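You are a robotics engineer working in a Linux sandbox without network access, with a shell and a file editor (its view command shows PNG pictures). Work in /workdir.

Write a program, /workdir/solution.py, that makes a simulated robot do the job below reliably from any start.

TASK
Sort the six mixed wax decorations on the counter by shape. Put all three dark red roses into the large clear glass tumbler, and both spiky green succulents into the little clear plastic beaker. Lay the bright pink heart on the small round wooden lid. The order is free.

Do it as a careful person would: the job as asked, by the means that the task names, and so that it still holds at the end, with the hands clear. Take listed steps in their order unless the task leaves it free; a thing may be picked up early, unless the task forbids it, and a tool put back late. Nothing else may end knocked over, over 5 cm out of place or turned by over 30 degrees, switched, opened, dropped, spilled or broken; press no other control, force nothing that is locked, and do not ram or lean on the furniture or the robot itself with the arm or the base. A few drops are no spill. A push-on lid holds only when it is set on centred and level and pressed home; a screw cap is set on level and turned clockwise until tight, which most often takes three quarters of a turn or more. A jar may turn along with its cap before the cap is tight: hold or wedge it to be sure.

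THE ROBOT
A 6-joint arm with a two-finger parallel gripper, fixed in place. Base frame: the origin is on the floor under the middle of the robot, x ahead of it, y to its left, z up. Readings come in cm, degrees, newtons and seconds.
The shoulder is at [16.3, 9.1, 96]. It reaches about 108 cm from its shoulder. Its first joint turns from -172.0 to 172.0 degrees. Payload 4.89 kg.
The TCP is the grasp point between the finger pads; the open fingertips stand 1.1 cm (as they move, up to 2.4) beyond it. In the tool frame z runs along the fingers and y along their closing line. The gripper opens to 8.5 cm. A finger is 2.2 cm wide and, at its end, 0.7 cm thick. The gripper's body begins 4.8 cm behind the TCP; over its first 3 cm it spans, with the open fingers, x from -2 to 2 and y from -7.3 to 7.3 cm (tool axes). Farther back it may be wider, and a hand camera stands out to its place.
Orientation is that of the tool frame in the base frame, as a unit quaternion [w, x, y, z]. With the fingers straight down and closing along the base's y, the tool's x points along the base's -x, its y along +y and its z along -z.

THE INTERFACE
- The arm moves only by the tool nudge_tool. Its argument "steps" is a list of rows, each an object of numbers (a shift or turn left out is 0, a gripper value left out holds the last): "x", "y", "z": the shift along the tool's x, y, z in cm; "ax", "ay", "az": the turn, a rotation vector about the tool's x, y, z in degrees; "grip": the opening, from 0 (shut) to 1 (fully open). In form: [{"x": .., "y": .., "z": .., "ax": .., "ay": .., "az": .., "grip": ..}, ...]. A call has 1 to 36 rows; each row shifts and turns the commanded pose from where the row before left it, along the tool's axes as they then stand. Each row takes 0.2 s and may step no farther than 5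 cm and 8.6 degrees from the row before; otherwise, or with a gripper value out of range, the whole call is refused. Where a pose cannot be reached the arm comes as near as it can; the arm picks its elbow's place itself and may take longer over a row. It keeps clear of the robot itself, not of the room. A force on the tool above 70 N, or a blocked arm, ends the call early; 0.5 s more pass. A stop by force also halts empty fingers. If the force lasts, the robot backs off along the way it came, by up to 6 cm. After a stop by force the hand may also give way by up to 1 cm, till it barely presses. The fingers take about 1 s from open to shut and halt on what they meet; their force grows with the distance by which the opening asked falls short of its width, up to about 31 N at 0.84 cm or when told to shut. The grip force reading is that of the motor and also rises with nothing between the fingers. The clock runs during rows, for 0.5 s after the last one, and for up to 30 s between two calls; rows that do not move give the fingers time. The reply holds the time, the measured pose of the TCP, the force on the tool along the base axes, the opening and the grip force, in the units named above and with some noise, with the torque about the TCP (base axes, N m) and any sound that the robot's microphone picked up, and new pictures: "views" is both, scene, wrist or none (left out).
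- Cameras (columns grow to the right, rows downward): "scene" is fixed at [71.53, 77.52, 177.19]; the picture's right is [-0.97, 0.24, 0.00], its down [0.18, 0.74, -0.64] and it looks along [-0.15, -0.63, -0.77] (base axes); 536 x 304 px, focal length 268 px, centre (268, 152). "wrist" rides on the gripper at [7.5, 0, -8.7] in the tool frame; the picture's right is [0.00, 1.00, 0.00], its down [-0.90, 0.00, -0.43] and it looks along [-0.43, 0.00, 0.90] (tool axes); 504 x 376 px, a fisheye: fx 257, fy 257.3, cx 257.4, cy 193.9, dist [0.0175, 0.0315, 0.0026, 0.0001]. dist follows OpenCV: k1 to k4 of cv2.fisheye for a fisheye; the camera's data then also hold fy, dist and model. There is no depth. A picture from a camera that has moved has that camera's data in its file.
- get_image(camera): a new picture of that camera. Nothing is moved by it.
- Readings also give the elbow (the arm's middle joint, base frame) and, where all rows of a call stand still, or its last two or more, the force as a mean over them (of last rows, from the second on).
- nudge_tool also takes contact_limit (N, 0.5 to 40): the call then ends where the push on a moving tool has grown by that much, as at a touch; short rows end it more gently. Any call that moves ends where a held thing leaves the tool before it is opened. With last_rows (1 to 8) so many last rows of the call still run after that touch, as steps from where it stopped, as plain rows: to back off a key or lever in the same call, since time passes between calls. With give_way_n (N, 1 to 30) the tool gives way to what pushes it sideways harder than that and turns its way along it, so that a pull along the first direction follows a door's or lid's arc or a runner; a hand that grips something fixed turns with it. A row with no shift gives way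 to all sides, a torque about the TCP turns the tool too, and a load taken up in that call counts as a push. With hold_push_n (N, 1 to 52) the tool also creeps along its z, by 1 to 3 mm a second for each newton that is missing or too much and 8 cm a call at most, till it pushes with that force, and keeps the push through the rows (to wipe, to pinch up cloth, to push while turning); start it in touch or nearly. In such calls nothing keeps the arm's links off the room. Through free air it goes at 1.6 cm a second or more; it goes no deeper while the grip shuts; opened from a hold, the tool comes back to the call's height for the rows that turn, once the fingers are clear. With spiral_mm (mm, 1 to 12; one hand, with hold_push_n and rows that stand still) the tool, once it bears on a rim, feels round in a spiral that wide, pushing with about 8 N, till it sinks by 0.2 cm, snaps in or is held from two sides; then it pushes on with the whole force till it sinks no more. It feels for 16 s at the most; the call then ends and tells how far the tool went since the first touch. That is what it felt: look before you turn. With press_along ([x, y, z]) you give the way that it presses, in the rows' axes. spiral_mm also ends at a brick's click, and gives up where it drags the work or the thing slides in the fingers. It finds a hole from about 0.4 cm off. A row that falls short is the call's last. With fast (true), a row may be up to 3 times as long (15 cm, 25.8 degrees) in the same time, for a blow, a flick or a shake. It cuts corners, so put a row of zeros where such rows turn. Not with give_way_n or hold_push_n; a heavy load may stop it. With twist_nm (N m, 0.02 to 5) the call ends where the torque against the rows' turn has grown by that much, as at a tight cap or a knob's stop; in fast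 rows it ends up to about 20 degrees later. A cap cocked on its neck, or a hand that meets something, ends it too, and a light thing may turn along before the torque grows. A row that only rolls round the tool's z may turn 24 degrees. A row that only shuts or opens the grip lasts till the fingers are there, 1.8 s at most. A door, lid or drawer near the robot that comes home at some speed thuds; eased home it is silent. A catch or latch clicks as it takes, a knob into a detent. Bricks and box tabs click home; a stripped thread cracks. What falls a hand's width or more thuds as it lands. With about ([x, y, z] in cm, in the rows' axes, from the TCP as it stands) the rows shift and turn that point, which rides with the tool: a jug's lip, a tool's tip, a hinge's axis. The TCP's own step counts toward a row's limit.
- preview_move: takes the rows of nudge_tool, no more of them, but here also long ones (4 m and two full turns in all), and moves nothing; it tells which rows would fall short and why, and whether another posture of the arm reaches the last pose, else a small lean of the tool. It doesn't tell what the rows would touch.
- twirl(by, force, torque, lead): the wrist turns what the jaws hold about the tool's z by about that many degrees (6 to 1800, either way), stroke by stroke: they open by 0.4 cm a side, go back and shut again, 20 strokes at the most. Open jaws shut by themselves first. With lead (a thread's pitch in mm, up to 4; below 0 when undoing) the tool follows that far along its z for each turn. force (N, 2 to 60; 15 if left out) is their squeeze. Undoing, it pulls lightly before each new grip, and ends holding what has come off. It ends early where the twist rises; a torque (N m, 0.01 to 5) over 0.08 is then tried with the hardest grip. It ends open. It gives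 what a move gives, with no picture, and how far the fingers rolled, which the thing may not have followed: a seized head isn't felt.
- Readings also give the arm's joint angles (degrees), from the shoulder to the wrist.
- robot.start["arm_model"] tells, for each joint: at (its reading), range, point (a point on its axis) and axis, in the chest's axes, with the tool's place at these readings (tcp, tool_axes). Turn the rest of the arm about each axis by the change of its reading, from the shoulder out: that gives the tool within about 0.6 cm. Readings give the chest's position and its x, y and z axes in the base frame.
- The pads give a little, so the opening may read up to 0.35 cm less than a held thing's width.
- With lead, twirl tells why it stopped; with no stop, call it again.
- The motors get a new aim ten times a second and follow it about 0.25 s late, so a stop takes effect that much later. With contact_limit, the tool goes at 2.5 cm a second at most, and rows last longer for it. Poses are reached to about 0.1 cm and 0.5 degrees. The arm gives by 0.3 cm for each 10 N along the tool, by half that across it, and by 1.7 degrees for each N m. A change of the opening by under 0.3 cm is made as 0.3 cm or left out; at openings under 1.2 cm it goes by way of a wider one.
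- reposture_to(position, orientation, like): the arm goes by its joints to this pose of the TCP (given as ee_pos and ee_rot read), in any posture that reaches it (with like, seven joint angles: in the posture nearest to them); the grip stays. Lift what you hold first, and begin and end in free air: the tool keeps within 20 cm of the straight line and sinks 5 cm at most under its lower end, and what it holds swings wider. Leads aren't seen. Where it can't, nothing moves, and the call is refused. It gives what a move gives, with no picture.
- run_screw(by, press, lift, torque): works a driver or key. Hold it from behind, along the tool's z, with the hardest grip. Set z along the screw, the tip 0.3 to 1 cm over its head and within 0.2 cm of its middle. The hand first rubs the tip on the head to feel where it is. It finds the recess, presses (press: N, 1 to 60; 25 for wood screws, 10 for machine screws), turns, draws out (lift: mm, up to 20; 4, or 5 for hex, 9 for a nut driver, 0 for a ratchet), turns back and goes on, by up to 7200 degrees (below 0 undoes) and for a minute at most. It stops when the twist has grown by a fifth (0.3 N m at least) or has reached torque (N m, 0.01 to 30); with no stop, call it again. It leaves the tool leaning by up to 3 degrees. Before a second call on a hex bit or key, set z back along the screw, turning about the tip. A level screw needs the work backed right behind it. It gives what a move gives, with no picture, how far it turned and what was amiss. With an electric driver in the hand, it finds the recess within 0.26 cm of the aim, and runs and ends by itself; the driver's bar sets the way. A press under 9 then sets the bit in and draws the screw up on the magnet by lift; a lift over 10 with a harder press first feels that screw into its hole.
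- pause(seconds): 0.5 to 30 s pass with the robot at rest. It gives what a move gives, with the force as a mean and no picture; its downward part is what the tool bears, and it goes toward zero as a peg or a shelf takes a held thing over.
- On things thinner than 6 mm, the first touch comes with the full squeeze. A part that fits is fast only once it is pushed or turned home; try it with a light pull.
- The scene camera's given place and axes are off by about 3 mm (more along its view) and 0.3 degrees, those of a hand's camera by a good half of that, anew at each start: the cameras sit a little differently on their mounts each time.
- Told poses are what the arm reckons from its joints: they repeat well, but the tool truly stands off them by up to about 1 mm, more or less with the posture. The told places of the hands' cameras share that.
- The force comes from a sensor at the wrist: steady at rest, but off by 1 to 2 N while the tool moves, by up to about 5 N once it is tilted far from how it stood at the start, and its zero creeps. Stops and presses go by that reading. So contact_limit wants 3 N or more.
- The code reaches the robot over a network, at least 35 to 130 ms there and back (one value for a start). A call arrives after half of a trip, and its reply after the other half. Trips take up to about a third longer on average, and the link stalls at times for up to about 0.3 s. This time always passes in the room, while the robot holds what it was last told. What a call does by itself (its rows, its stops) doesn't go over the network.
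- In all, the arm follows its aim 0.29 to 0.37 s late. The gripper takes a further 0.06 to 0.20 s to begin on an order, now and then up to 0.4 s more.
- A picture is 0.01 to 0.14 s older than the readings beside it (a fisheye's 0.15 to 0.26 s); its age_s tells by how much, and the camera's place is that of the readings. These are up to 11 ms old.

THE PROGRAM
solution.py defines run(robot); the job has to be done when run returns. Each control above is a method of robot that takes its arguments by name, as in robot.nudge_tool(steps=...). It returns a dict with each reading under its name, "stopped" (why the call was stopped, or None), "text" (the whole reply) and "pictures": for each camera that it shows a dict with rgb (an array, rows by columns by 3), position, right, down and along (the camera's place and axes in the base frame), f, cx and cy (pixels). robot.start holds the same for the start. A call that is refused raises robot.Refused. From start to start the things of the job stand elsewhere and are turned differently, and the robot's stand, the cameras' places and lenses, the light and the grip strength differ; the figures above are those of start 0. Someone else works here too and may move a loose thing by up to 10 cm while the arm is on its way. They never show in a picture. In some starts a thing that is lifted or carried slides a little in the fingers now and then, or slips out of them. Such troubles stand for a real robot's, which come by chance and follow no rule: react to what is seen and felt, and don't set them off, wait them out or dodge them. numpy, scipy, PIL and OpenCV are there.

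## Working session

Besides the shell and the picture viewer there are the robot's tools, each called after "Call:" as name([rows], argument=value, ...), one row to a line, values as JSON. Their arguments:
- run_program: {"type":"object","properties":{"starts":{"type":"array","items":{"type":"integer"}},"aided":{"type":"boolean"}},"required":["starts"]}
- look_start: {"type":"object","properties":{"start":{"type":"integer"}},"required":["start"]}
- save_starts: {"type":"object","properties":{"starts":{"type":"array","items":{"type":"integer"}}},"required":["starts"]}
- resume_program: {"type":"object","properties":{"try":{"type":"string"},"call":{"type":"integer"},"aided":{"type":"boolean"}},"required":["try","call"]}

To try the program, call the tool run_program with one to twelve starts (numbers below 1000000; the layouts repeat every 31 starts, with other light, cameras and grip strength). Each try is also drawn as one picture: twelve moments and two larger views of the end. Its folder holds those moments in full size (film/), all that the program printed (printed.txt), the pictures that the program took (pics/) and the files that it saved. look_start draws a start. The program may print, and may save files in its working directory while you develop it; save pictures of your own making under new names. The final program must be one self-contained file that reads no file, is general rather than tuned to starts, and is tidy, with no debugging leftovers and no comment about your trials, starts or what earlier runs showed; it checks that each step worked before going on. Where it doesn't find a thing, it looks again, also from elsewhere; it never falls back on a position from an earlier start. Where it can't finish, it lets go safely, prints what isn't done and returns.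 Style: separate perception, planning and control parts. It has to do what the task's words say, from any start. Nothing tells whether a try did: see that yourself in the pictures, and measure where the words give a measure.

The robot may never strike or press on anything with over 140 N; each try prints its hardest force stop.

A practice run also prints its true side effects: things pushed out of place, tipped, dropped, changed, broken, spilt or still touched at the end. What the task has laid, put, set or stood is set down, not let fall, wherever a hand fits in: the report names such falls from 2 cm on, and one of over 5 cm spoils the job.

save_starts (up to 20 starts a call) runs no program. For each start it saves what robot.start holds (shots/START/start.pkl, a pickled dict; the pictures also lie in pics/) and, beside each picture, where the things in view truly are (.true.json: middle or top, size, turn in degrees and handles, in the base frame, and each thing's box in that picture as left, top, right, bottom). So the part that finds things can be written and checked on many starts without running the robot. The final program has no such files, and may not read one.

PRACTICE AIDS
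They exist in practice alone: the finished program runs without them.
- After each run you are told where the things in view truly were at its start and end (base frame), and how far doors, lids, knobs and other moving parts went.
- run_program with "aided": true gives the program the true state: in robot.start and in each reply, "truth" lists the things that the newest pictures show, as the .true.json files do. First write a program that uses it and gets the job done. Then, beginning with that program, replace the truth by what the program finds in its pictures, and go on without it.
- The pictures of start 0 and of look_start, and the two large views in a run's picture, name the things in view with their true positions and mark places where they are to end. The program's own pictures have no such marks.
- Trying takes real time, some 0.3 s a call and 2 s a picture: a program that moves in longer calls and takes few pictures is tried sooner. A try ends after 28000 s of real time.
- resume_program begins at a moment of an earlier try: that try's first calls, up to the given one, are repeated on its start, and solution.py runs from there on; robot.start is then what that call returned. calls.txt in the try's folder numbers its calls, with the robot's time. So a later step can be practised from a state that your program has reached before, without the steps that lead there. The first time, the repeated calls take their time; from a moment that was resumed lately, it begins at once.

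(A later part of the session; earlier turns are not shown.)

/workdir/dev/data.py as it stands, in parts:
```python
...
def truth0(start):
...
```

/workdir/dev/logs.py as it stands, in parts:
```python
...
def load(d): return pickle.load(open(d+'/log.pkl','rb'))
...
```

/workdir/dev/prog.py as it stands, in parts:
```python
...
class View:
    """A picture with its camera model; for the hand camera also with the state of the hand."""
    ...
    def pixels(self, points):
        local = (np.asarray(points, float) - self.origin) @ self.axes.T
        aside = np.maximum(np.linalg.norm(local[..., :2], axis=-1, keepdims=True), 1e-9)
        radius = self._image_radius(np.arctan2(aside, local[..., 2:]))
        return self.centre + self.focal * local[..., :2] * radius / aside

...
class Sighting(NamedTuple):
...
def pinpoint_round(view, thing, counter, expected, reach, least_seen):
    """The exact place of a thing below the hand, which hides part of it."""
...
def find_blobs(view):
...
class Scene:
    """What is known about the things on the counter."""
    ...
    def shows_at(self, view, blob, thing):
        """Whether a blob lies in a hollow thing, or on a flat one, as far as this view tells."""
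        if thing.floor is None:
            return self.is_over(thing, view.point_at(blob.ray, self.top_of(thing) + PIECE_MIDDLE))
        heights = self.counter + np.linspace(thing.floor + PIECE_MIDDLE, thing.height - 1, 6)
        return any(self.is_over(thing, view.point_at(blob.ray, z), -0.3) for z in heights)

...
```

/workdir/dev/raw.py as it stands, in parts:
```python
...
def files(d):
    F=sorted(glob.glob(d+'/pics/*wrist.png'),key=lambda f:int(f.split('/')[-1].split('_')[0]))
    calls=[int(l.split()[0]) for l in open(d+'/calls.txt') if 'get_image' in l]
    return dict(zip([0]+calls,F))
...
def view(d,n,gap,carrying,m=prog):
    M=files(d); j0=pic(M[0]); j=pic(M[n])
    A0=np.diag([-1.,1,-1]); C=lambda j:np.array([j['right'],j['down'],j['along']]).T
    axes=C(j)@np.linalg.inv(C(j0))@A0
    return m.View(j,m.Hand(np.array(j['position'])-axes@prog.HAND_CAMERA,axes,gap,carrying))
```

Call:
run_program(starts=[2015,2016,2017,2018,2019,2020,2021,2022,2023,2024,2025,2036])

```text
start 2015: the program ran to its end; ended at 399 s after 214 calls; force stops 0; side effects: none; picture: runs/024_start2015/film.png
truly, at the start (base frame, cm): wax rose middle [51.7, 25.8, 93.0], turned -1.0 degrees; candle glass middle [60.0, 5.8, 95.6], turned 169.0 degrees; wax rose middle [52.8, 18.8, 93.0], turned -98.0 degrees; wax rose middle [58.1, 30.6, 92.9], turned 126.0 degrees; wax succulent middle [57.3, 24.7, 93.2], turned -97.0 degrees; plastic beaker middle [83.1, 8.9, 94.2], turned -72.0 degrees; wax succulent middle [58.0, 18.9, 93.1], turned 140.0 degrees; wax heart middle [51.5, 31.0, 92.7], turned 162.0 degrees; wooden candle lid middle [77.9, 47.6, 91.7], turned 13.0 degrees
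truly, at the end (base frame, cm): candle glass middle [60.0, 5.8, 95.6], turned 169.0 degrees; wax succulent middle [82.7, 8.4, 95.0], turned 163.0 degrees; plastic beaker middle [83.0, 9.2, 94.2], turned -72.0 degrees; wax succulent middle [82.9, 9.5, 92.5], turned 109.0 degrees; wax heart middle [77.9, 47.3, 93.2], turned -168.0 degrees; wooden candle lid middle [77.9, 47.6, 91.7], turned 13.0 degrees; number two cork trivet middle [56.0, 25.0, 91.5], turned -90.0 degrees
truly, parts that move: left wax counter cupboard door turns from 0 (shut) to 94 (open) degrees: 0 at the start, 0 to 0 on the way, 0 at the end; top wax counter drawer slides from 0 (shut) to 475 (open) mm: 0 at the start, 0 to 0 on the way, 0 at the end
Setback: the fingertips did not reach the surface beside a heart.
Setback: the piece slipped out of the fingers.
All six decorations are sorted.

start 2016: the program ran to its end; ended at 429 s after 219 calls; force stops 0; side effects: none; picture: runs/024_start2016/film.png
truly, at the start (base frame, cm): wax rose middle [59.5, 37.5, 93.0], turned 58.0 degrees; candle glass middle [68.5, 0.7, 95.6], turned -2.0 degrees; wax rose middle [64.1, 24.4, 93.0], turned -90.0 degrees; wax rose middle [54.1, 31.1, 92.9], turned 57.0 degrees; wax succulent middle [57.7, 24.4, 93.2], turned -90.0 degrees; plastic beaker middle [54.4, -3.5, 94.2], turned -156.0 degrees; wax succulent middle [64.6, 28.8, 93.1], turned 98.0 degrees; wax heart middle [58.5, 28.8, 92.7], turned -2.0 degrees; wooden candle lid middle [68.8, 53.9, 91.7], turned -17.0 degrees
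truly, at the end (base frame, cm): candle glass middle [68.5, 0.7, 95.6], turned -2.0 degrees; wax succulent middle [54.4, -3.3, 92.6], turned -139.0 degrees; plastic beaker middle [54.5, -3.3, 94.2], turned -155.0 degrees; wax succulent middle [54.2, -3.5, 94.9], turned 66.0 degrees; wax heart middle [68.9, 53.8, 93.2], turned 18.0 degrees; wooden candle lid middle [68.8, 53.9, 91.7], turned -17.0 degrees; number two cork trivet middle [60.9, 30.0, 91.5], turned -90.0 degrees
truly, parts that move: left wax counter cupboard door turns from 0 (shut) to 94 (open) degrees: 0 at the start, 0 to 0 on the way, 0 at the end
Setback: the piece slipped out of the fingers.
Not done: 1 of 2 succulent(s) not known to be at the beaker.

start 2017: the program ran to its end; ended at 303 s after 169 calls; force stops 0; side effects: none; picture: runs/024_start2017/film.png
truly, at the start (base frame, cm): wax rose middle [58.5, 9.3, 93.0], turned -90.0 degrees; candle glass middle [52.3, -10.5, 95.6], turned -13.0 degrees; wax rose middle [61.9, 14.2, 93.0], turned -67.0 degrees; wax rose middle [68.2, 14.9, 92.9], turned -90.0 degrees; wax succulent middle [66.0, 3.0, 93.2], turned -115.0 degrees; plastic beaker middle [81.8, -8.7, 94.2], turned 137.0 degrees; wax succulent middle [68.3, 10.0, 93.1], turned -178.0 degrees; wax heart middle [62.8, 8.1, 92.7], turned 84.0 degrees; wooden candle lid middle [64.3, 50.9, 91.7], turned 2.0 degrees; number two cork trivet middle [65.0, 9.3, 91.5], turned -90.0 degrees
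truly, at the end (base frame, cm): candle glass middle [52.3, -10.5, 95.6], turned -13.0 degrees; wax succulent middle [81.8, -8.0, 92.6], turned -93.0 degrees; plastic beaker middle [81.6, -8.2, 94.2], turned 134.0 degrees; wax succulent middle [81.6, -7.9, 94.9], turned 127.0 degrees; wax heart middle [64.5, 50.8, 93.2], turned 114.0 degrees; wooden candle lid middle [64.3, 50.9, 91.7], turned 2.0 degrees; number two cork trivet middle [65.0, 9.3, 91.5], turned -90.0 degrees; candle wick middle [90.3, 22.0, 97.3], turned -90.0 degrees
All six decorations are sorted.

start 2018: the program ran to its end; ended at 420 s after 218 calls; force stops 0; side effects: none; picture: runs/024_start2018/film.png
truly, at the start (base frame, cm): wax rose middle [63.5, 13.0, 93.0], turned -90.0 degrees; candle glass middle [63.4, -14.1, 95.6], turned -128.0 degrees; wax rose middle [73.2, 7.4, 93.0], turned -90.0 degrees; wax rose middle [70.2, 16.6, 92.9], turned 115.0 degrees; wax succulent middle [68.3, 9.2, 93.2], turned -169.0 degrees; plastic beaker middle [90.9, 1.5, 94.2], turned -54.0 degrees; wax succulent middle [76.5, 13.0, 93.1], turned -90.0 degrees; wax heart middle [64.6, 19.0, 92.7], turned 172.0 degrees; wooden candle lid middle [59.6, 40.1, 91.7], turned -173.0 degrees; number two cork trivet middle [70.0, 13.0, 91.5], turned -90.0 degrees
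truly, at the end (base frame, cm): candle glass middle [63.4, -14.1, 95.6], turned -128.0 degrees; wax succulent middle [90.9, 2.1, 94.9], turned -177.0 degrees; plastic beaker middle [91.0, 1.3, 94.2], turned -55.0 degrees; wax succulent middle [91.0, 1.0, 92.5], turned -118.0 degrees; wax heart middle [59.7, 40.6, 93.2], turned -166.0 degrees; wooden candle lid middle [59.6, 40.1, 91.7], turned -173.0 degrees; number two cork trivet middle [70.0, 13.0, 91.5], turned -90.0 degrees
truly, parts that move: top wax counter drawer slides from 0 (shut) to 475 (open) mm: 0 at the start, 0 to 0 on the way, 0 at the end
Setback: the piece slipped out of the fingers.
Not done: 1 of 2 succulent(s) not known to be at the beaker.

start 2019: the program ran to its end; ended at 315 s after 169 calls; force stops 0; side effects: none; picture: runs/024_start2019/film.png
truly, at the start (base frame, cm): wax rose middle [71.7, 10.5, 93.0], turned 167.0 degrees; candle glass middle [73.1, -24.9, 95.6], turned 119.0 degrees; wax rose middle [76.3, 15.8, 93.0], turned 21.0 degrees; wax rose middle [73.8, 21.0, 92.9], turned 149.0 degrees; wax succulent middle [66.8, 10.3, 93.2], turned -90.0 degrees; plastic beaker middle [85.6, 6.5, 94.2], turned 145.0 degrees; wax succulent middle [71.2, 15.4, 93.1], turned -87.0 degrees; wax heart middle [65.3, 20.6, 92.7], turned -170.0 degrees; wooden candle lid middle [59.1, 52.5, 91.7], turned -145.0 degrees
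truly, at the end (base frame, cm): candle glass middle [73.1, -24.9, 95.6], turned 119.0 degrees; wax succulent middle [85.5, 6.5, 92.6], turned -103.0 degrees; plastic beaker middle [85.6, 6.3, 94.2], turned 146.0 degrees; wax succulent middle [85.5, 5.4, 95.0], turned -144.0 degrees; wax heart middle [59.2, 52.7, 93.2], turned -146.0 degrees; wooden candle lid middle [59.1, 52.5, 91.7], turned -145.0 degrees; number two cork trivet middle [70.0, 15.9, 91.5], turned -90.0 degrees; candle wick middle [93.7, 28.4, 97.3], turned 30.0 degrees
truly, parts that move: left wax counter cupboard door turns from 0 (shut) to 94 (open) degrees: 0 at the start, 0 to 0 on the way, 0 at the end; top wax counter drawer slides from 0 (shut) to 475 (open) mm: 0 at the start, 0 to 0 on the way, 0 at the end; second wax counter drawer slides from 0 (shut) to 475 (open) mm: 0 at the start, 0 to 0 on the way, 0 at the end
All six decorations are sorted.

start 2020: the program ran to its end; ended at 320 s after 174 calls; force stops 0; side effects: none; picture: runs/024_start2020/film.png
truly, at the start (base frame, cm): wax rose middle [58.2, 30.0, 93.0], turned -90.0 degrees; candle glass middle [60.1, 13.7, 95.6], turned 120.0 degrees; wax rose middle [67.9, 24.4, 93.0], turned -90.0 degrees; wax rose middle [67.4, 35.8, 92.9], turned 167.0 degrees; wax succulent middle [63.4, 24.2, 93.2], turned -81.0 degrees; plastic beaker middle [84.7, 27.8, 94.2], turned 130.0 degrees; wax succulent middle [69.1, 29.8, 93.1], turned 170.0 degrees; wax heart middle [61.2, 34.4, 92.7], turned 111.0 degrees; wooden candle lid middle [82.6, 45.0, 91.7], turned 66.0 degrees; number two cork trivet middle [64.7, 30.0, 91.5], turned -90.0 degrees
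truly, at the end (base frame, cm): candle glass middle [60.1, 13.7, 95.6], turned 120.0 degrees; wax succulent middle [84.5, 27.4, 94.9], turned -95.0 degrees; plastic beaker middle [84.7, 27.6, 94.2], turned 131.0 degrees; wax succulent middle [85.0, 27.4, 92.5], turned 174.0 degrees; wax heart middle [82.7, 45.0, 93.2], turned 105.0 degrees; wooden candle lid middle [82.6, 45.0, 91.7], turned 66.0 degrees; number two cork trivet middle [64.7, 30.0, 91.5], turned -90.0 degrees
truly, parts that move: left wax counter cupboard door turns from 0 (shut) to 94 (open) degrees: 0 at the start, 0 to 0 on the way, 0 at the end
All six decorations are sorted.

start 2021: the program ran to its end; ended at 364 s after 189 calls; force stops 0; side effects: none; picture: runs/024_start2021/film.png
truly, at the start (base frame, cm): wax rose middle [69.9, 29.3, 93.0], turned -69.0 degrees; candle glass middle [73.3, 10.7, 95.6], turned -166.0 degrees; wax rose middle [74.6, 30.7, 93.0], turned 97.0 degrees; wax succulent middle [71.8, 24.4, 93.2], turned -90.0 degrees; plastic beaker middle [77.0, -11.7, 94.2], turned 167.0 degrees; wax succulent middle [80.5, 30.1, 93.1], turned 167.0 degrees; wooden candle lid middle [64.1, 73.9, 91.7], turned -103.0 degrees
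truly, at the end (base frame, cm): candle glass middle [73.3, 10.7, 95.6], turned -166.0 degrees; wax succulent middle [76.6, -11.5, 94.9], turned -74.0 degrees; plastic beaker middle [76.9, -11.7, 94.2], turned 167.0 degrees; wax succulent middle [76.7, -11.9, 92.5], turned 145.0 degrees; wax heart middle [64.0, 73.9, 93.2], turned -150.0 degrees; wooden candle lid middle [64.1, 73.9, 91.7], turned -103.0 degrees; number two cork trivet middle [75.0, 30.0, 91.5], turned -90.0 degrees; candle wick middle [88.7, 28.5, 97.3], turned 30.0 degrees; candle wick middle [90.2, 30.2, 97.3], turned -10.0 degrees; candle wick middle [90.3, 27.0, 97.3], turned -90.0 degrees; candle wick middle [91.9, 28.6, 97.3], turned -50.0 degrees; wick tin middle [90.3, 28.6, 94.0], turned -90.0 degrees
Setback: a heart is no longer where it was.
All six decorations are sorted.

start 2022: the program ran to its end; ended at 302 s after 170 calls; force stops 0; side effects: none; picture: runs/024_start2022/film.png
truly, at the start (base frame, cm): wax rose middle [56.1, 20.0, 93.0], turned -90.0 degrees; candle glass middle [60.8, -4.9, 95.6], turned -21.0 degrees; wax rose middle [67.1, 14.3, 93.0], turned 159.0 degrees; wax rose middle [62.1, 20.3, 92.9], turned -141.0 degrees; wax succulent middle [61.0, 13.8, 93.2], turned 140.0 degrees; plastic beaker middle [79.6, 23.9, 94.2], turned 171.0 degrees; wax succulent middle [68.6, 21.7, 93.1], turned -30.0 degrees; wax heart middle [63.1, 25.4, 92.7], turned 154.0 degrees; wooden candle lid middle [62.5, 47.1, 91.7], turned -163.0 degrees
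truly, at the end (base frame, cm): candle glass middle [60.8, -4.9, 95.6], turned -21.0 degrees; wax succulent middle [79.6, 23.8, 92.6], turned 138.0 degrees; plastic beaker middle [79.7, 23.8, 94.2], turned 171.0 degrees; wax succulent middle [79.9, 24.2, 94.9], turned -34.0 degrees; wax heart middle [62.7, 47.5, 93.2], turned 152.0 degrees; wooden candle lid middle [62.5, 47.1, 91.7], turned -163.0 degrees; number two cork trivet middle [62.6, 20.0, 91.5], turned -90.0 degrees
All six decorations are sorted.

start 2023: the program ran to its end; ended at 315 s after 173 calls; force stops 0; side effects: none; picture: runs/024_start2023/film.png
truly, at the start (base frame, cm): wax rose middle [71.5, 25.1, 93.0], turned 127.0 degrees; candle glass middle [70.8, -22.9, 95.6], turned -74.0 degrees; wax rose middle [77.4, 21.7, 93.0], turned -44.0 degrees; wax rose middle [77.9, 31.5, 92.9], turned 113.0 degrees; wax succulent middle [71.9, 19.4, 93.2], turned -90.0 degrees; plastic beaker middle [92.4, 7.9, 94.2], turned -140.0 degrees; wax succulent middle [78.7, 26.3, 93.1], turned 2.0 degrees; wax heart middle [71.9, 30.6, 92.7], turned -90.0 degrees; wooden candle lid middle [79.0, 50.9, 91.7], turned -77.0 degrees
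truly, at the end (base frame, cm): wax rose middle [70.4, -22.7, 95.3], turned 90.0 degrees; candle glass middle [70.8, -22.9, 95.6], turned -74.0 degrees; wax succulent middle [92.6, 8.1, 92.6], turned -129.0 degrees; plastic beaker middle [92.4, 8.0, 94.2], turned -140.0 degrees; wax succulent middle [91.6, 7.7, 95.0], turned -78.0 degrees; wax heart middle [78.7, 50.8, 93.2], turned -89.0 degrees; wooden candle lid middle [79.0, 50.9, 91.7], turned -77.0 degrees; decoration mould middle [94.4, -7.4, 92.1], turned -78.0 degrees
truly, parts that move: top wax counter drawer slides from 0 (shut) to 475 (open) mm: 0 at the start, 0 to 0 on the way, 0 at the end
All six decorations are sorted.

start 2024: the program ran to its end; ended at 312 s after 174 calls; force stops 0; side effects: none; picture: runs/024_start2024/film.png
truly, at the start (base frame, cm): wax rose middle [67.2, 12.9, 93.0], turned 170.0 degrees; candle glass middle [71.7, -8.5, 95.6], turned 93.0 degrees; wax rose middle [75.7, 7.0, 93.0], turned -121.0 degrees; wax rose middle [70.8, 17.7, 92.9], turned -2.0 degrees; wax succulent middle [68.4, 4.9, 93.2], turned -150.0 degrees; plastic beaker middle [76.6, -19.0, 94.2], turned 82.0 degrees; wax succulent middle [76.5, 11.9, 93.1], turned -90.0 degrees; wax heart middle [66.8, 17.5, 92.7], turned -90.0 degrees; wooden candle lid middle [73.0, 35.7, 91.7], turned 154.0 degrees
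truly, at the end (base frame, cm): candle glass middle [71.7, -8.5, 95.6], turned 93.0 degrees; wax succulent middle [76.7, -18.9, 92.6], turned 176.0 degrees; plastic beaker middle [76.5, -19.0, 94.2], turned 81.0 degrees; wax succulent middle [76.4, -18.5, 95.0], turned -141.0 degrees; wax heart middle [73.3, 35.7, 93.2], turned -108.0 degrees; wooden candle lid middle [73.0, 35.7, 91.7], turned 154.0 degrees; number two cork trivet middle [70.0, 11.9, 91.5], turned -90.0 degrees
All six decorations are sorted.

start 2025: the program ran to its end; ended at 345 s after 189 calls; force stops 0; side effects: none; picture: runs/024_start2025/film.png
truly, at the start (base frame, cm): wax rose middle [73.4, 20.0, 93.0], turned -90.0 degrees; candle glass middle [87.6, -22.5, 95.6], turned -7.0 degrees; wax rose middle [78.5, 19.8, 92.9], turned 146.0 degrees; wax succulent middle [76.7, 14.4, 93.2], turned -90.0 degrees; plastic beaker middle [84.9, 0.1, 94.2], turned -64.0 degrees; wax succulent middle [85.4, 20.5, 93.1], turned 44.0 degrees; wax heart middle [81.0, 27.0, 92.7], turned -85.0 degrees; wooden candle lid middle [67.7, 50.3, 91.7], turned 81.0 degrees
truly, at the end (base frame, cm): candle glass middle [87.6, -22.5, 95.6], turned -7.0 degrees; wax rose middle [89.7, -22.8, 93.3], turned -95.0 degrees; wax succulent middle [84.4, -0.4, 94.9], turned -68.0 degrees; plastic beaker middle [84.9, 0.2, 94.2], turned -64.0 degrees; wax succulent middle [85.0, 0.4, 92.5], turned 17.0 degrees; wax heart middle [67.9, 50.2, 93.2], turned -69.0 degrees; wooden candle lid middle [67.7, 50.3, 91.7], turned 81.0 degrees; number two cork trivet middle [79.9, 20.0, 91.5], turned -90.0 degrees; candle wick middle [98.7, 18.5, 97.3], turned 30.0 degrees
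truly, parts that move: top wax counter drawer slides from 0 (shut) to 475 (open) mm: 0 at the start, 0 to 0 on the way, 0 at the end
Setback: a succulent is no longer where it was.
All six decorations are sorted.

start 2036: the program ran to its end; ended at 389 s after 208 calls; force stops 0; side effects: none; picture: runs/024_start2036/film.png
truly, at the start (base frame, cm): wax rose middle [45.6, -47.0, 93.0], turned 40.0 degrees; candle glass middle [31.5, -48.6, 95.6], turned -137.0 degrees; wax rose middle [44.1, -38.4, 93.0], turned 52.0 degrees; wax rose middle [51.3, -36.6, 92.9], turned 126.0 degrees; wax succulent middle [40.2, -41.0, 93.2], turned -135.0 degrees; plastic beaker middle [18.4, -68.7, 94.2], turned 137.0 degrees; wax succulent middle [52.1, -43.8, 93.1], turned -146.0 degrees; wax heart middle [48.1, -33.1, 92.7], turned -135.0 degrees; wooden candle lid middle [75.1, -35.8, 91.7], turned -120.0 degrees
truly, at the end (base frame, cm): candle glass middle [31.5, -48.6, 95.6], turned -137.0 degrees; wax succulent middle [18.0, -68.7, 92.6], turned 149.0 degrees; plastic beaker middle [17.9, -68.8, 94.2], turned 137.0 degrees; wax succulent middle [17.6, -68.9, 94.9], turned -153.0 degrees; wax heart middle [74.6, -35.6, 93.2], turned -126.0 degrees; wooden candle lid middle [75.1, -35.8, 91.7], turned -120.0 degrees; number two cork trivet middle [46.4, -39.3, 91.5], turned -135.0 degrees; candle wick middle [54.6, -49.7, 97.3], turned -15.0 degrees; candle wick middle [56.9, -49.5, 97.3], turned -55.0 degrees; candle wick middle [54.7, -51.8, 97.3], turned -135.0 degrees; candle wick middle [57.0, -51.8, 97.3], turned -95.0 degrees; wick tin middle [55.8, -50.7, 94.0], turned -135.0 degrees; soy wax slab middle [89.5, -17.9,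 96.4], turned -138.0 degrees; soy wax slab middle [89.5, -17.9, 92.8], turned -127.0 degrees
Setback: the fingers closed on nothing.
All six decorations are sorted.
```

```bash
cd /workdir && cat dev/raw.py; ls runs/024_start2016; for s in 2016 2018; do echo == $s; cat runs/024_start$s/calls.txt | cut -c1-170 | sed -n 1,400p | grep -n -i -E "left|slip|stop|thud" | head; done; head -5 runs/024_start2016/calls.txt
```

```text
"""views of an unaided run, rebuilt from its picture files"""
import glob,json,sys,cv2,numpy as np
sys.path.insert(0,'/workdir/dev')
import prog
def files(d):
    F=sorted(glob.glob(d+'/pics/*wrist.png'),key=lambda f:int(f.split('/')[-1].split('_')[0]))
    calls=[int(l.split()[0]) for l in open(d+'/calls.txt') if 'get_image' in l]
    return dict(zip([0]+calls,F))
def pic(f):
    j=json.load(open(f[:-3]+'json')); j['rgb']=cv2.imread(f)[:,:,::-1].copy(); return j
def view(d,n,gap,carrying,m=prog):
    M=files(d); j0=pic(M[0]); j=pic(M[n])
    A0=np.diag([-1.,1,-1]); C=lambda j:np.array([j['right'],j['down'],j['along']]).T
    axes=C(j)@np.linalg.inv(C(j0))@A0
    return m.View(j,m.Hand(np.array(j['position'])-axes@prog.HAND_CAMERA,axes,gap,carrying))
calls.txt
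film
film.png
pics
printed.txt
solution.py
== 2016
== 2018
1 1.1 s nudge_tool
2 5.0 s nudge_tool
3 5.0 s get_image
4 8.3 s nudge_tool
5 8.4 s get_image
```

```bash
cd /workdir && cat > dev/glassviews.py <<'E'
"""for each unaided run: the picture taken nearest above the glass, last in time, cropped"""
import sys,glob,json; sys.path.insert(0,'/workdir/dev')
import numpy as np,cv2,raw,prog,data
tiles=[]
for d in sorted(glob.glob('/workdir/runs/'+sys.argv[1])):
    st=int(d.split('start')[-1]); T=data.truth0(st)
    g=[np.array(t['centre']) for k,t in T.items() if 'glass' in k[0]][0]
    if len(sys.argv)>2:
        for a in sys.argv[2:]:
            s,x,y=a.split(':')
            if int(s)==st: g=np.array([float(x),float(y),95.6])
    M=raw.files(d); best=None
    for n,f in M.items():
        j=json.load(open(f[:-3]+'json')); p=np.array(j['position'])
        if np.hypot(*(p-g)[:2])<13 and p[2]<118: best=n
    if best is None: print(st,'none'); continue
    v=prog.View(raw.pic(M[best])); c=v.pixels([g[0],g[1],94.5]).round().astype(int)
    im=cv2.copyMakeBorder(cv2.imread(M[best]),100,100,100,100,cv2.BORDER_CONSTANT)
    t=im[c[1]+100-75:c[1]+100+75,c[0]+100-75:c[0]+100+75]
    t=np.uint8(255*(cv2.resize(t,(330,330),interpolation=cv2.INTER_CUBIC)/255.)**0.65)
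    cv2.putText(t,f'{st} #{best}/{max(M)}',(4,18),0,0.6,(0,255,255),2); tiles.append(t)
while len(tiles)%4: tiles.append(np.zeros_like(tiles[0]))
cv2.imwrite('/tmp/m.png',np.vstack([np.hstack(tiles[i:i+4]) for i in range(0,len(tiles),4)]))
E
python3 dev/glassviews.py '024_*'
```

```text
(no output)
```

View /tmp/m.png

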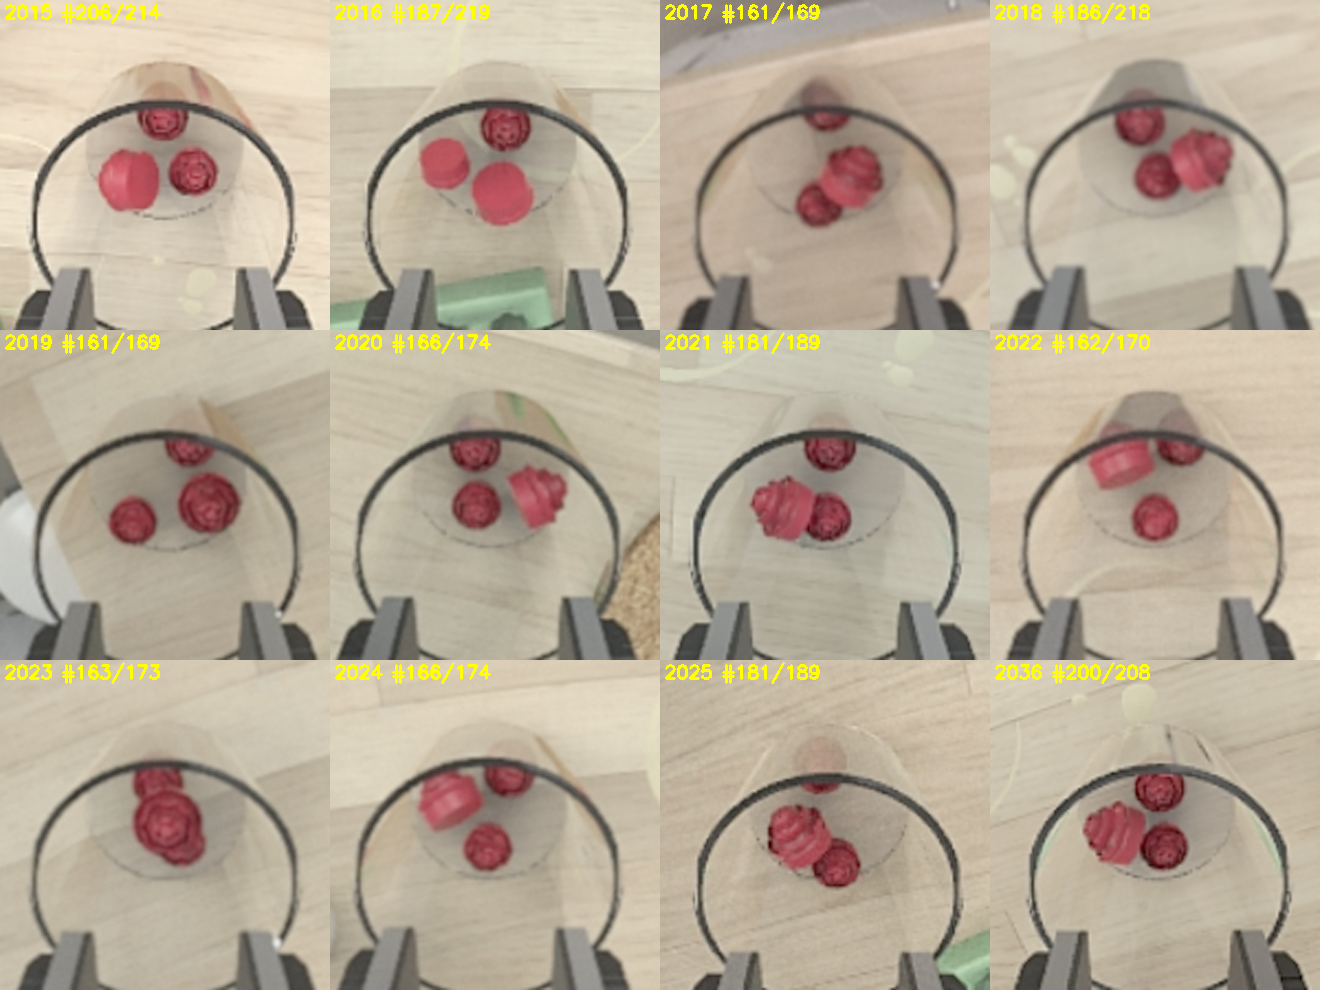

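```bash
cd /workdir && cat > dev/seq.py <<'E'
"""seq.py RUNDIR first last : wrist pictures between two calls, with camera places"""
import sys,json; sys.path.insert(0,'/workdir/dev')
import numpy as np,cv2,raw
d='/workdir/runs/'+sys.argv[1]; M=raw.files(d); a,b=int(sys.argv[2]),int(sys.argv[3]); tiles=[]
for n,f in M.items():
    if a<=n<=b:
        j=json.load(open(f[:-3]+'json')); t=cv2.resize(cv2.imread(f),(336,250))
        cv2.putText(t,f"#{n} {np.round(j['position']).astype(int)}",(4,16),0,0.55,(0,0,255),2); tiles.append(t)
while len(tiles)%4: tiles.append(np.zeros_like(tiles[0]))
cv2.imwrite(sys.argv[4] if len(sys.argv)>4 else '/tmp/m.png',np.vstack([np.hstack(tiles[i:i+4]) for i in range(0,len(tiles),4)]))
E
python3 - <<'E'
import sys,json; sys.path.insert(0,'/workdir/dev')
import raw,numpy as np
for s in (2016,2018):
    d=f'/workdir/runs/024_start{s}'; M=raw.files(d)
    print(s,[(n,tuple(int(x) for x in np.round(json.load(open(f[:-3]+'json'))['position']))) for n,f in M.items()])
E
```

```text
2016 [(0, (38, -13, 134)), (3, (46, 22, 126)), (5, (53, 6, 126)), (7, (37, 36, 126)), (10, (59, 23, 115)), (12, (54, 32, 115)), (16, (53, 19, 108)), (26, (47, -3, 115)), (28, (47, -3, 110)), (31, (47, -3, 109)), (35, (47, -3, 115)), (39, (52, 27, 109)), (50, (63, 49, 115)), (52, (63, 49, 107)), (55, (63, 49, 105)), (61, (63, 49, 115)), (65, (60, 24, 109)), (79, (46, 22, 126)), (81, (53, 7, 126)), (83, (37, 36, 126)), (85, (39, -2, 126)), (88, (54, -11, 115)), (90, (55, 4, 115)), (92, (64, 45, 115)), (94, (59, 51, 115)), (97, (40, 6, 126)), (99, (50, 15, 123)), (101, (42, 29, 123)), (103, (52, -3, 124)), (105, (30, 24, 126)), (107, (29, 40, 124)), (112, (48, 27, 109)), (125, (62, 1, 115)), (127, (62, 1, 112)), (130, (62, 1, 111)), (135, (62, 1, 115)), (139, (57, 22, 109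)), (150, (60, 1, 115)), (152, (60, 1, 112)), (155, (60, 1, 111)), (160, (60, 1, 115)), (164, (53, 33, 109)), (177, (61, 1, 115)), (179, (61, 1, 112)), (182, (61, 1, 111)), (187, (61, 1, 115)), (191, (46, 22, 126)), (193, (53, 6, 125)), (195, (37, 36, 126)), (197, (39, -2, 126)), (200, (54, -11, 115)), (202, (55, 4, 115)), (204, (65, 45, 115)), (206, (59, 51, 115)), (209, (40, 6, 126)), (211, (50, 15, 123)), (213, (42, 29, 123)), (215, (52, -3, 124)), (217, (30, 24, 126)), (219, (29, 40, 124))]
2018 [(0, (40, 1, 137)), (3, (53, 10, 126)), (5, (55, -7, 126)), (7, (48, 26, 125)), (10, (66, 7, 115)), (12, (64, 17, 115)), (16, (57, 17, 109)), (27, (53, 36, 115)), (29, (53, 36, 107)), (32, (54, 36, 105)), (38, (53, 36, 115)), (42, (69, 12, 109)), (52, (83, 1, 114)), (59, (53, 10, 126)), (61, (55, -7, 126)), (63, (48, 26, 126)), (65, (54, 1, 123)), (68, (86, -6, 115)), (70, (86, 9, 115)), (72, (57, 33, 115)), (74, (52, 39, 115)), (77, (42, -4, 126)), (79, (55, 1, 123)), (81, (51, 18, 123)), (83, (52, -17, 124)), (85, (38, 16, 126)), (87, (43, 33, 124)), (92, (61, 8, 108)), (103, (83, 1, 114)), (105, (83, 1, 110)), (108, (83, 1, 109)), (112, (83, 1, 114)), (116, (63, 15, 109)), (128, (57, -12, 115)), (130, (57, -12, 112)), (133, (57, -12, 111)), (138, (57, -12, 115)), (142, (66, 7, 109)), (152, (55, -12, 115)), (154, (55, -12, 113)), (157, (55, -12, 111)), (162, (55, -12, 115)), (166, (56, 12, 108)), (176, (56, -12, 115)), (178, (56, -12, 112)), (181, (56, -12, 111)), (186, (56, -12, 115)), (190, (53, 10, 126)), (192, (55, -7, 126)), (194, (48, 26, 126)), (196, (54, 1, 123)), (199, (86, -6, 115)), (201, (86, 9, 115)), (203, (56, 33, 115)), (205, (52, 39, 115)), (208, (42, -4, 126)), (210, (55, 1, 124)), (212, (51, 18, 123)), (214, (52, -17, 124)), (216, (38, 16, 126)), (218, (43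, 33, 124))]
```

```bash
cd /workdir && sed -n '65,80p' runs/024_start2016/calls.txt | tr '\n' ';'; echo; sed -n '42,60p' runs/024_start2018/calls.txt | tr '\n' ';'; python3 dev/seq.py 024_start2016 26 90 /tmp/a.png; python3 dev/seq.py 024_start2018 42 112 /tmp/b.png
```

```text
65 124.4 s get_image;66 126.0 s nudge_tool;67 131.5 s nudge_tool;68 133.6 s nudge_tool;69 135.1 s nudge_tool;70 136.3 s nudge_tool;71 137.9 s nudge_tool;72 138.9 s nudge_tool;73 140.8 s nudge_tool;74 144.1 s nudge_tool;75 145.0 s nudge_tool;76 146.7 s nudge_tool;77 149.7 s nudge_tool;78 151.8 s nudge_tool;79 151.8 s get_image;80 155.2 s nudge_tool;
42 81.4 s get_image;43 82.9 s nudge_tool;44 88.5 s nudge_tool;45 90.4 s nudge_tool;46 91.9 s nudge_tool;47 93.0 s nudge_tool;48 94.6 s nudge_tool;49 96.1 s nudge_tool;50 98.1 s nudge_tool;51 100.4 s nudge_tool;52 100.5 s get_image;53 102.7 s nudge_tool;54 104.2 s nudge_tool;55 105.8 s nudge_tool;56 107.5 s nudge_tool;57 110.4 s nudge_tool;58 112.5 s nudge_tool;59 112.6 s get_image;60 115.8 s nudge_tool;
```

View /tmp/a.png

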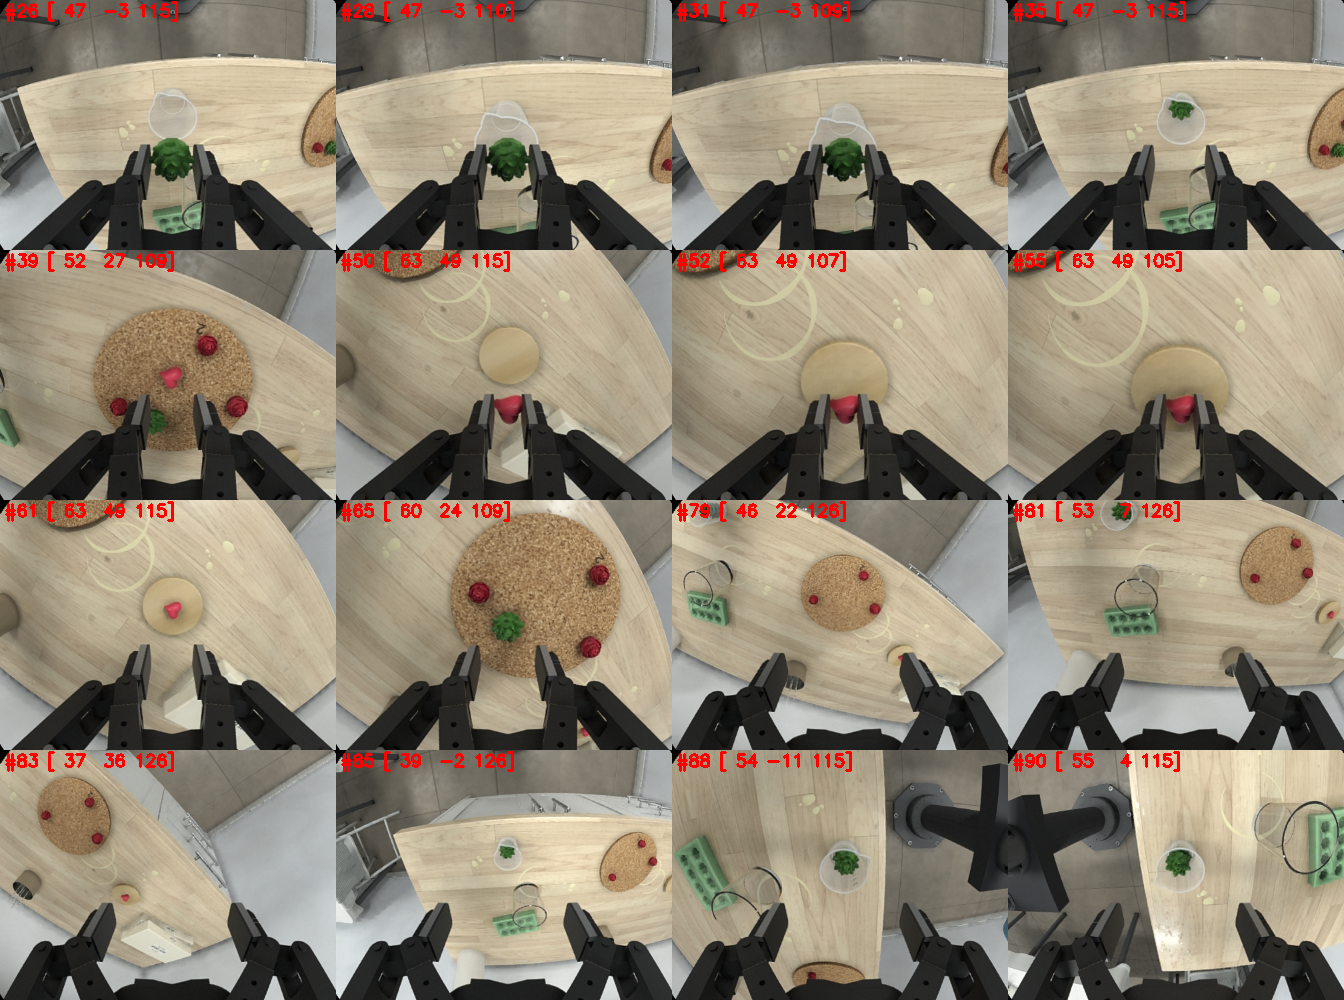

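View /tmp/b.png

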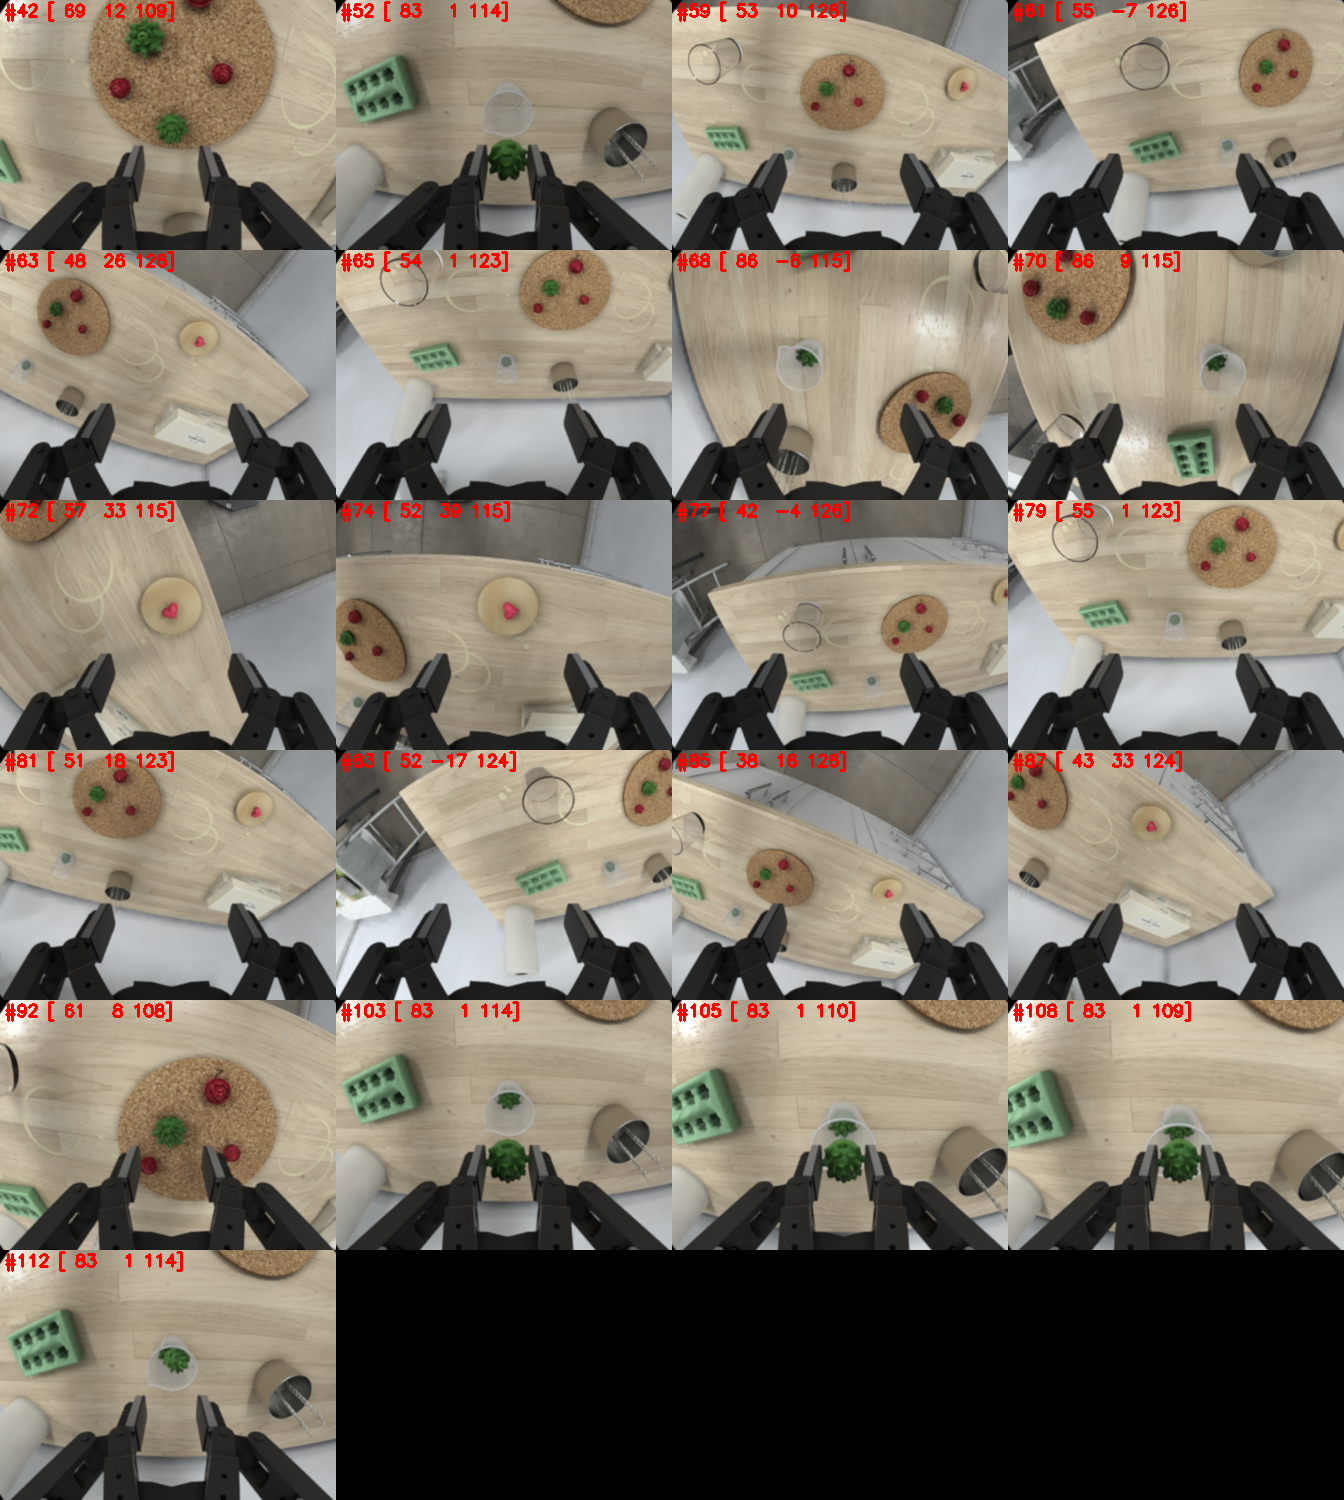

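```bash
cd /workdir && cat > dev/t28.py <<'E'
"""content area in each high view above glass / beaker of the unaided runs"""
import sys,glob,json; sys.path.insert(0,'/workdir/dev')
import numpy as np,cv2,raw,prog,data
from multiprocessing import Pool
def one(d):
    st=int(d.split('start')[-1]); T=data.truth0(st); M=raw.files(d); out=[]
    calls={int(l.split()[0]):l.split()[3] for l in open(d+'/calls.txt')}
    for name,thing,red in (('glass',prog.GLASS,True),('beaker',prog.BEAKER,False)):
        g=[np.array(t['centre']) for k,t in T.items() if name in k[0]][0]
        row=[]; ns=list(M)
        for i,n in enumerate(ns):
            if i<2: continue
            P=[np.array(json.load(open(M[m][:-3]+'json'))['position']) for m in ns[i-2:i+1]]
            if np.hypot(*(P[2]-g)[:2])<20 and 112<P[2][2]<118 and np.hypot(*(P[2]-P[1])[:2])<2.5 and P[1][2]<P[2][2]-1 and np.hypot(*(P[0]-P[1])[:2])<1:
                v=raw.view(d,n,3.5,False)
                tcp=v.hand.position
                s=prog.pinpoint_round(v,thing,91.0,tcp[:2],4,0.6)
                if s.score<thing.sure_below: continue
                S=prog.Scene(91.0); S.rounds[thing]=prog.Sighting(1,s.place)
                B=[b for b in prog.find_blobs(v) if b.red==red and S.shows_at(v,b,thing)]
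                away=np.linalg.norm(v.origin-np.append(s.place,91+thing.floor+0.7))
                row.append((n,len(B),round(float(sum((b.angle*away)**2 for b in B)),1)))
        out.append((name,row))
    return st,out
if __name__=='__main__':
    with Pool(4) as p:
        for st,out in p.imap(one,sorted(glob.glob('/workdir/runs/'+sys.argv[1]))): print(st,*out)
E
python3 dev/t28.py '02[04]_*'
```

```text
1003 ('glass', [(113, 1, 3.4), (139, 2, 5.2), (165, 2, 9.7)]) ('beaker', [(37, 1, 6.7), (87, 1, 9.9)])
1004 ('glass', [(130, 1, 3.4), (156, 3, 4.6), (180, 3, 10.6)]) ('beaker', [(61, 1, 5.0), (106, 1, 10.2)])
1005 ('glass', [(114, 1, 3.5), (139, 2, 6.4), (164, 2, 11.3)]) ('beaker', [(62, 1, 6.6), (85, 1, 10.5)])
1006 ('glass', [(109, 1, 3.5), (135, 2, 5.2), (159, 2, 9.9)]) ('beaker', [(61, 1, 6.8), (84, 1, 11.3)])
1007 ('glass', [(109, 1, 3.1), (138, 4, 3.7), (162, 4, 8.8)]) ('beaker', [(35, 1, 5.7), (83, 1, 10.3)])
1008 ('glass', [(114, 1, 3.5), (140, 2, 5.1), (164, 2, 10.0)]) ('beaker', [(63, 1, 5.7), (90, 1, 11.2)])
1009 ('glass', [(113, 1, 3.7), (139, 2, 5.4), (165, 1, 9.9)]) ('beaker', [(64, 1, 7.1), (87, 1, 10.6)])
1010 ('glass', [(112, 1, 3.6), (137, 3, 4.4), (161, 5, 9.2)]) ('beaker', [(61, 1, 6.4), (86, 1, 12.3)])
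1011 ('glass', [(200, 1, 3.4), (225, 3, 4.8), (251, 3, 9.8)]) ('beaker', [(97, 0, 0.0), (106, 0, 0.0), (115, 0, 0.0), (124, 0, 0.0), (133, 0, 0.0), (295, 0, 0.0), (304, 0, 0.0), (313, 0, 0.0), (322, 0, 0.0), (401, 1, 11.3)])
1012 ('glass', [(115, 1, 3.5), (141, 2, 4.3), (165, 4, 9.5)]) ('beaker', [(37, 1, 6.9), (64, 1, 10.8)])
1014 ('glass', [(123, 1, 3.7), (149, 3, 4.7), (174, 3, 12.5)]) ('beaker', [(35, 1, 6.6), (97, 1, 11.3)])
1015 ('glass', [(137, 1, 3.1), (163, 2, 4.4), (187, 3, 11.1)]) ('beaker', [(62, 1, 5.8), (87, 1, 11.0)])
2015 ('glass', [(156, 1, 3.7), (182, 3, 4.7), (206, 3, 12.3)]) ('beaker', [(52, 1, 6.4), (132, 1, 13.3)])
2016 ('glass', [(135, 1, 4.0), (160, 2, 6.6), (187, 3, 13.6)]) ('beaker', [(35, 1, 7.1)])
2017 ('glass', [(110, 1, 3.4), (137, 2, 3.4), (161, 4, 9.4)]) ('beaker', [(62, 1, 7.0), (86, 1, 10.1)])
2018 ('glass', [(138, 1, 3.3), (162, 2, 5.2), (186, 3, 11.5)]) ('beaker', [(112, 1, 11.7)])
2019 ('glass', [(109, 1, 3.5), (135, 2, 4.2), (161, 4, 10.8)]) ('beaker', [(60, 1, 7.1), (84, 1, 12.1)])
2020 ('glass', [(115, 1, 3.5), (140, 2, 4.7), (166, 3, 10.7)]) ('beaker', [(62, 1, 7.0), (89, 1, 11.0)])
2021 ('glass', [(130, 1, 3.6), (156, 3, 4.7), (181, 3, 11.4)]) ('beaker', [(52, 1, 7.1), (79, 1, 12.2)])
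2022 ('glass', [(109, 1, 3.5), (135, 3, 4.4), (162, 5, 9.6)]) ('beaker', [(35, 1, 6.3), (58, 1, 12.1)])
2023 ('glass', [(113, 1, 3.6), (137, 2, 5.4), (163, 1, 10.5)]) ('beaker', [(63, 1, 6.1), (87, 1, 8.8)])
2024 ('glass', [(114, 1, 3.5), (140, 2, 4.8), (166, 3, 10.7)]) ('beaker', [(38, 1, 7.5), (62, 1, 10.4)])
2025 ('glass', [(128, 1, 3.9), (154, 3, 4.1), (181, 4, 10.0)]) ('beaker', [(62, 1, 7.1), (102, 1, 11.4)])
2036 ('glass', [(150, 1, 3.6), (176, 2, 5.8), (200, 3, 12.5)]) ('beaker', [(71, 1, 7.1), (124, 1, 11.8)])
```

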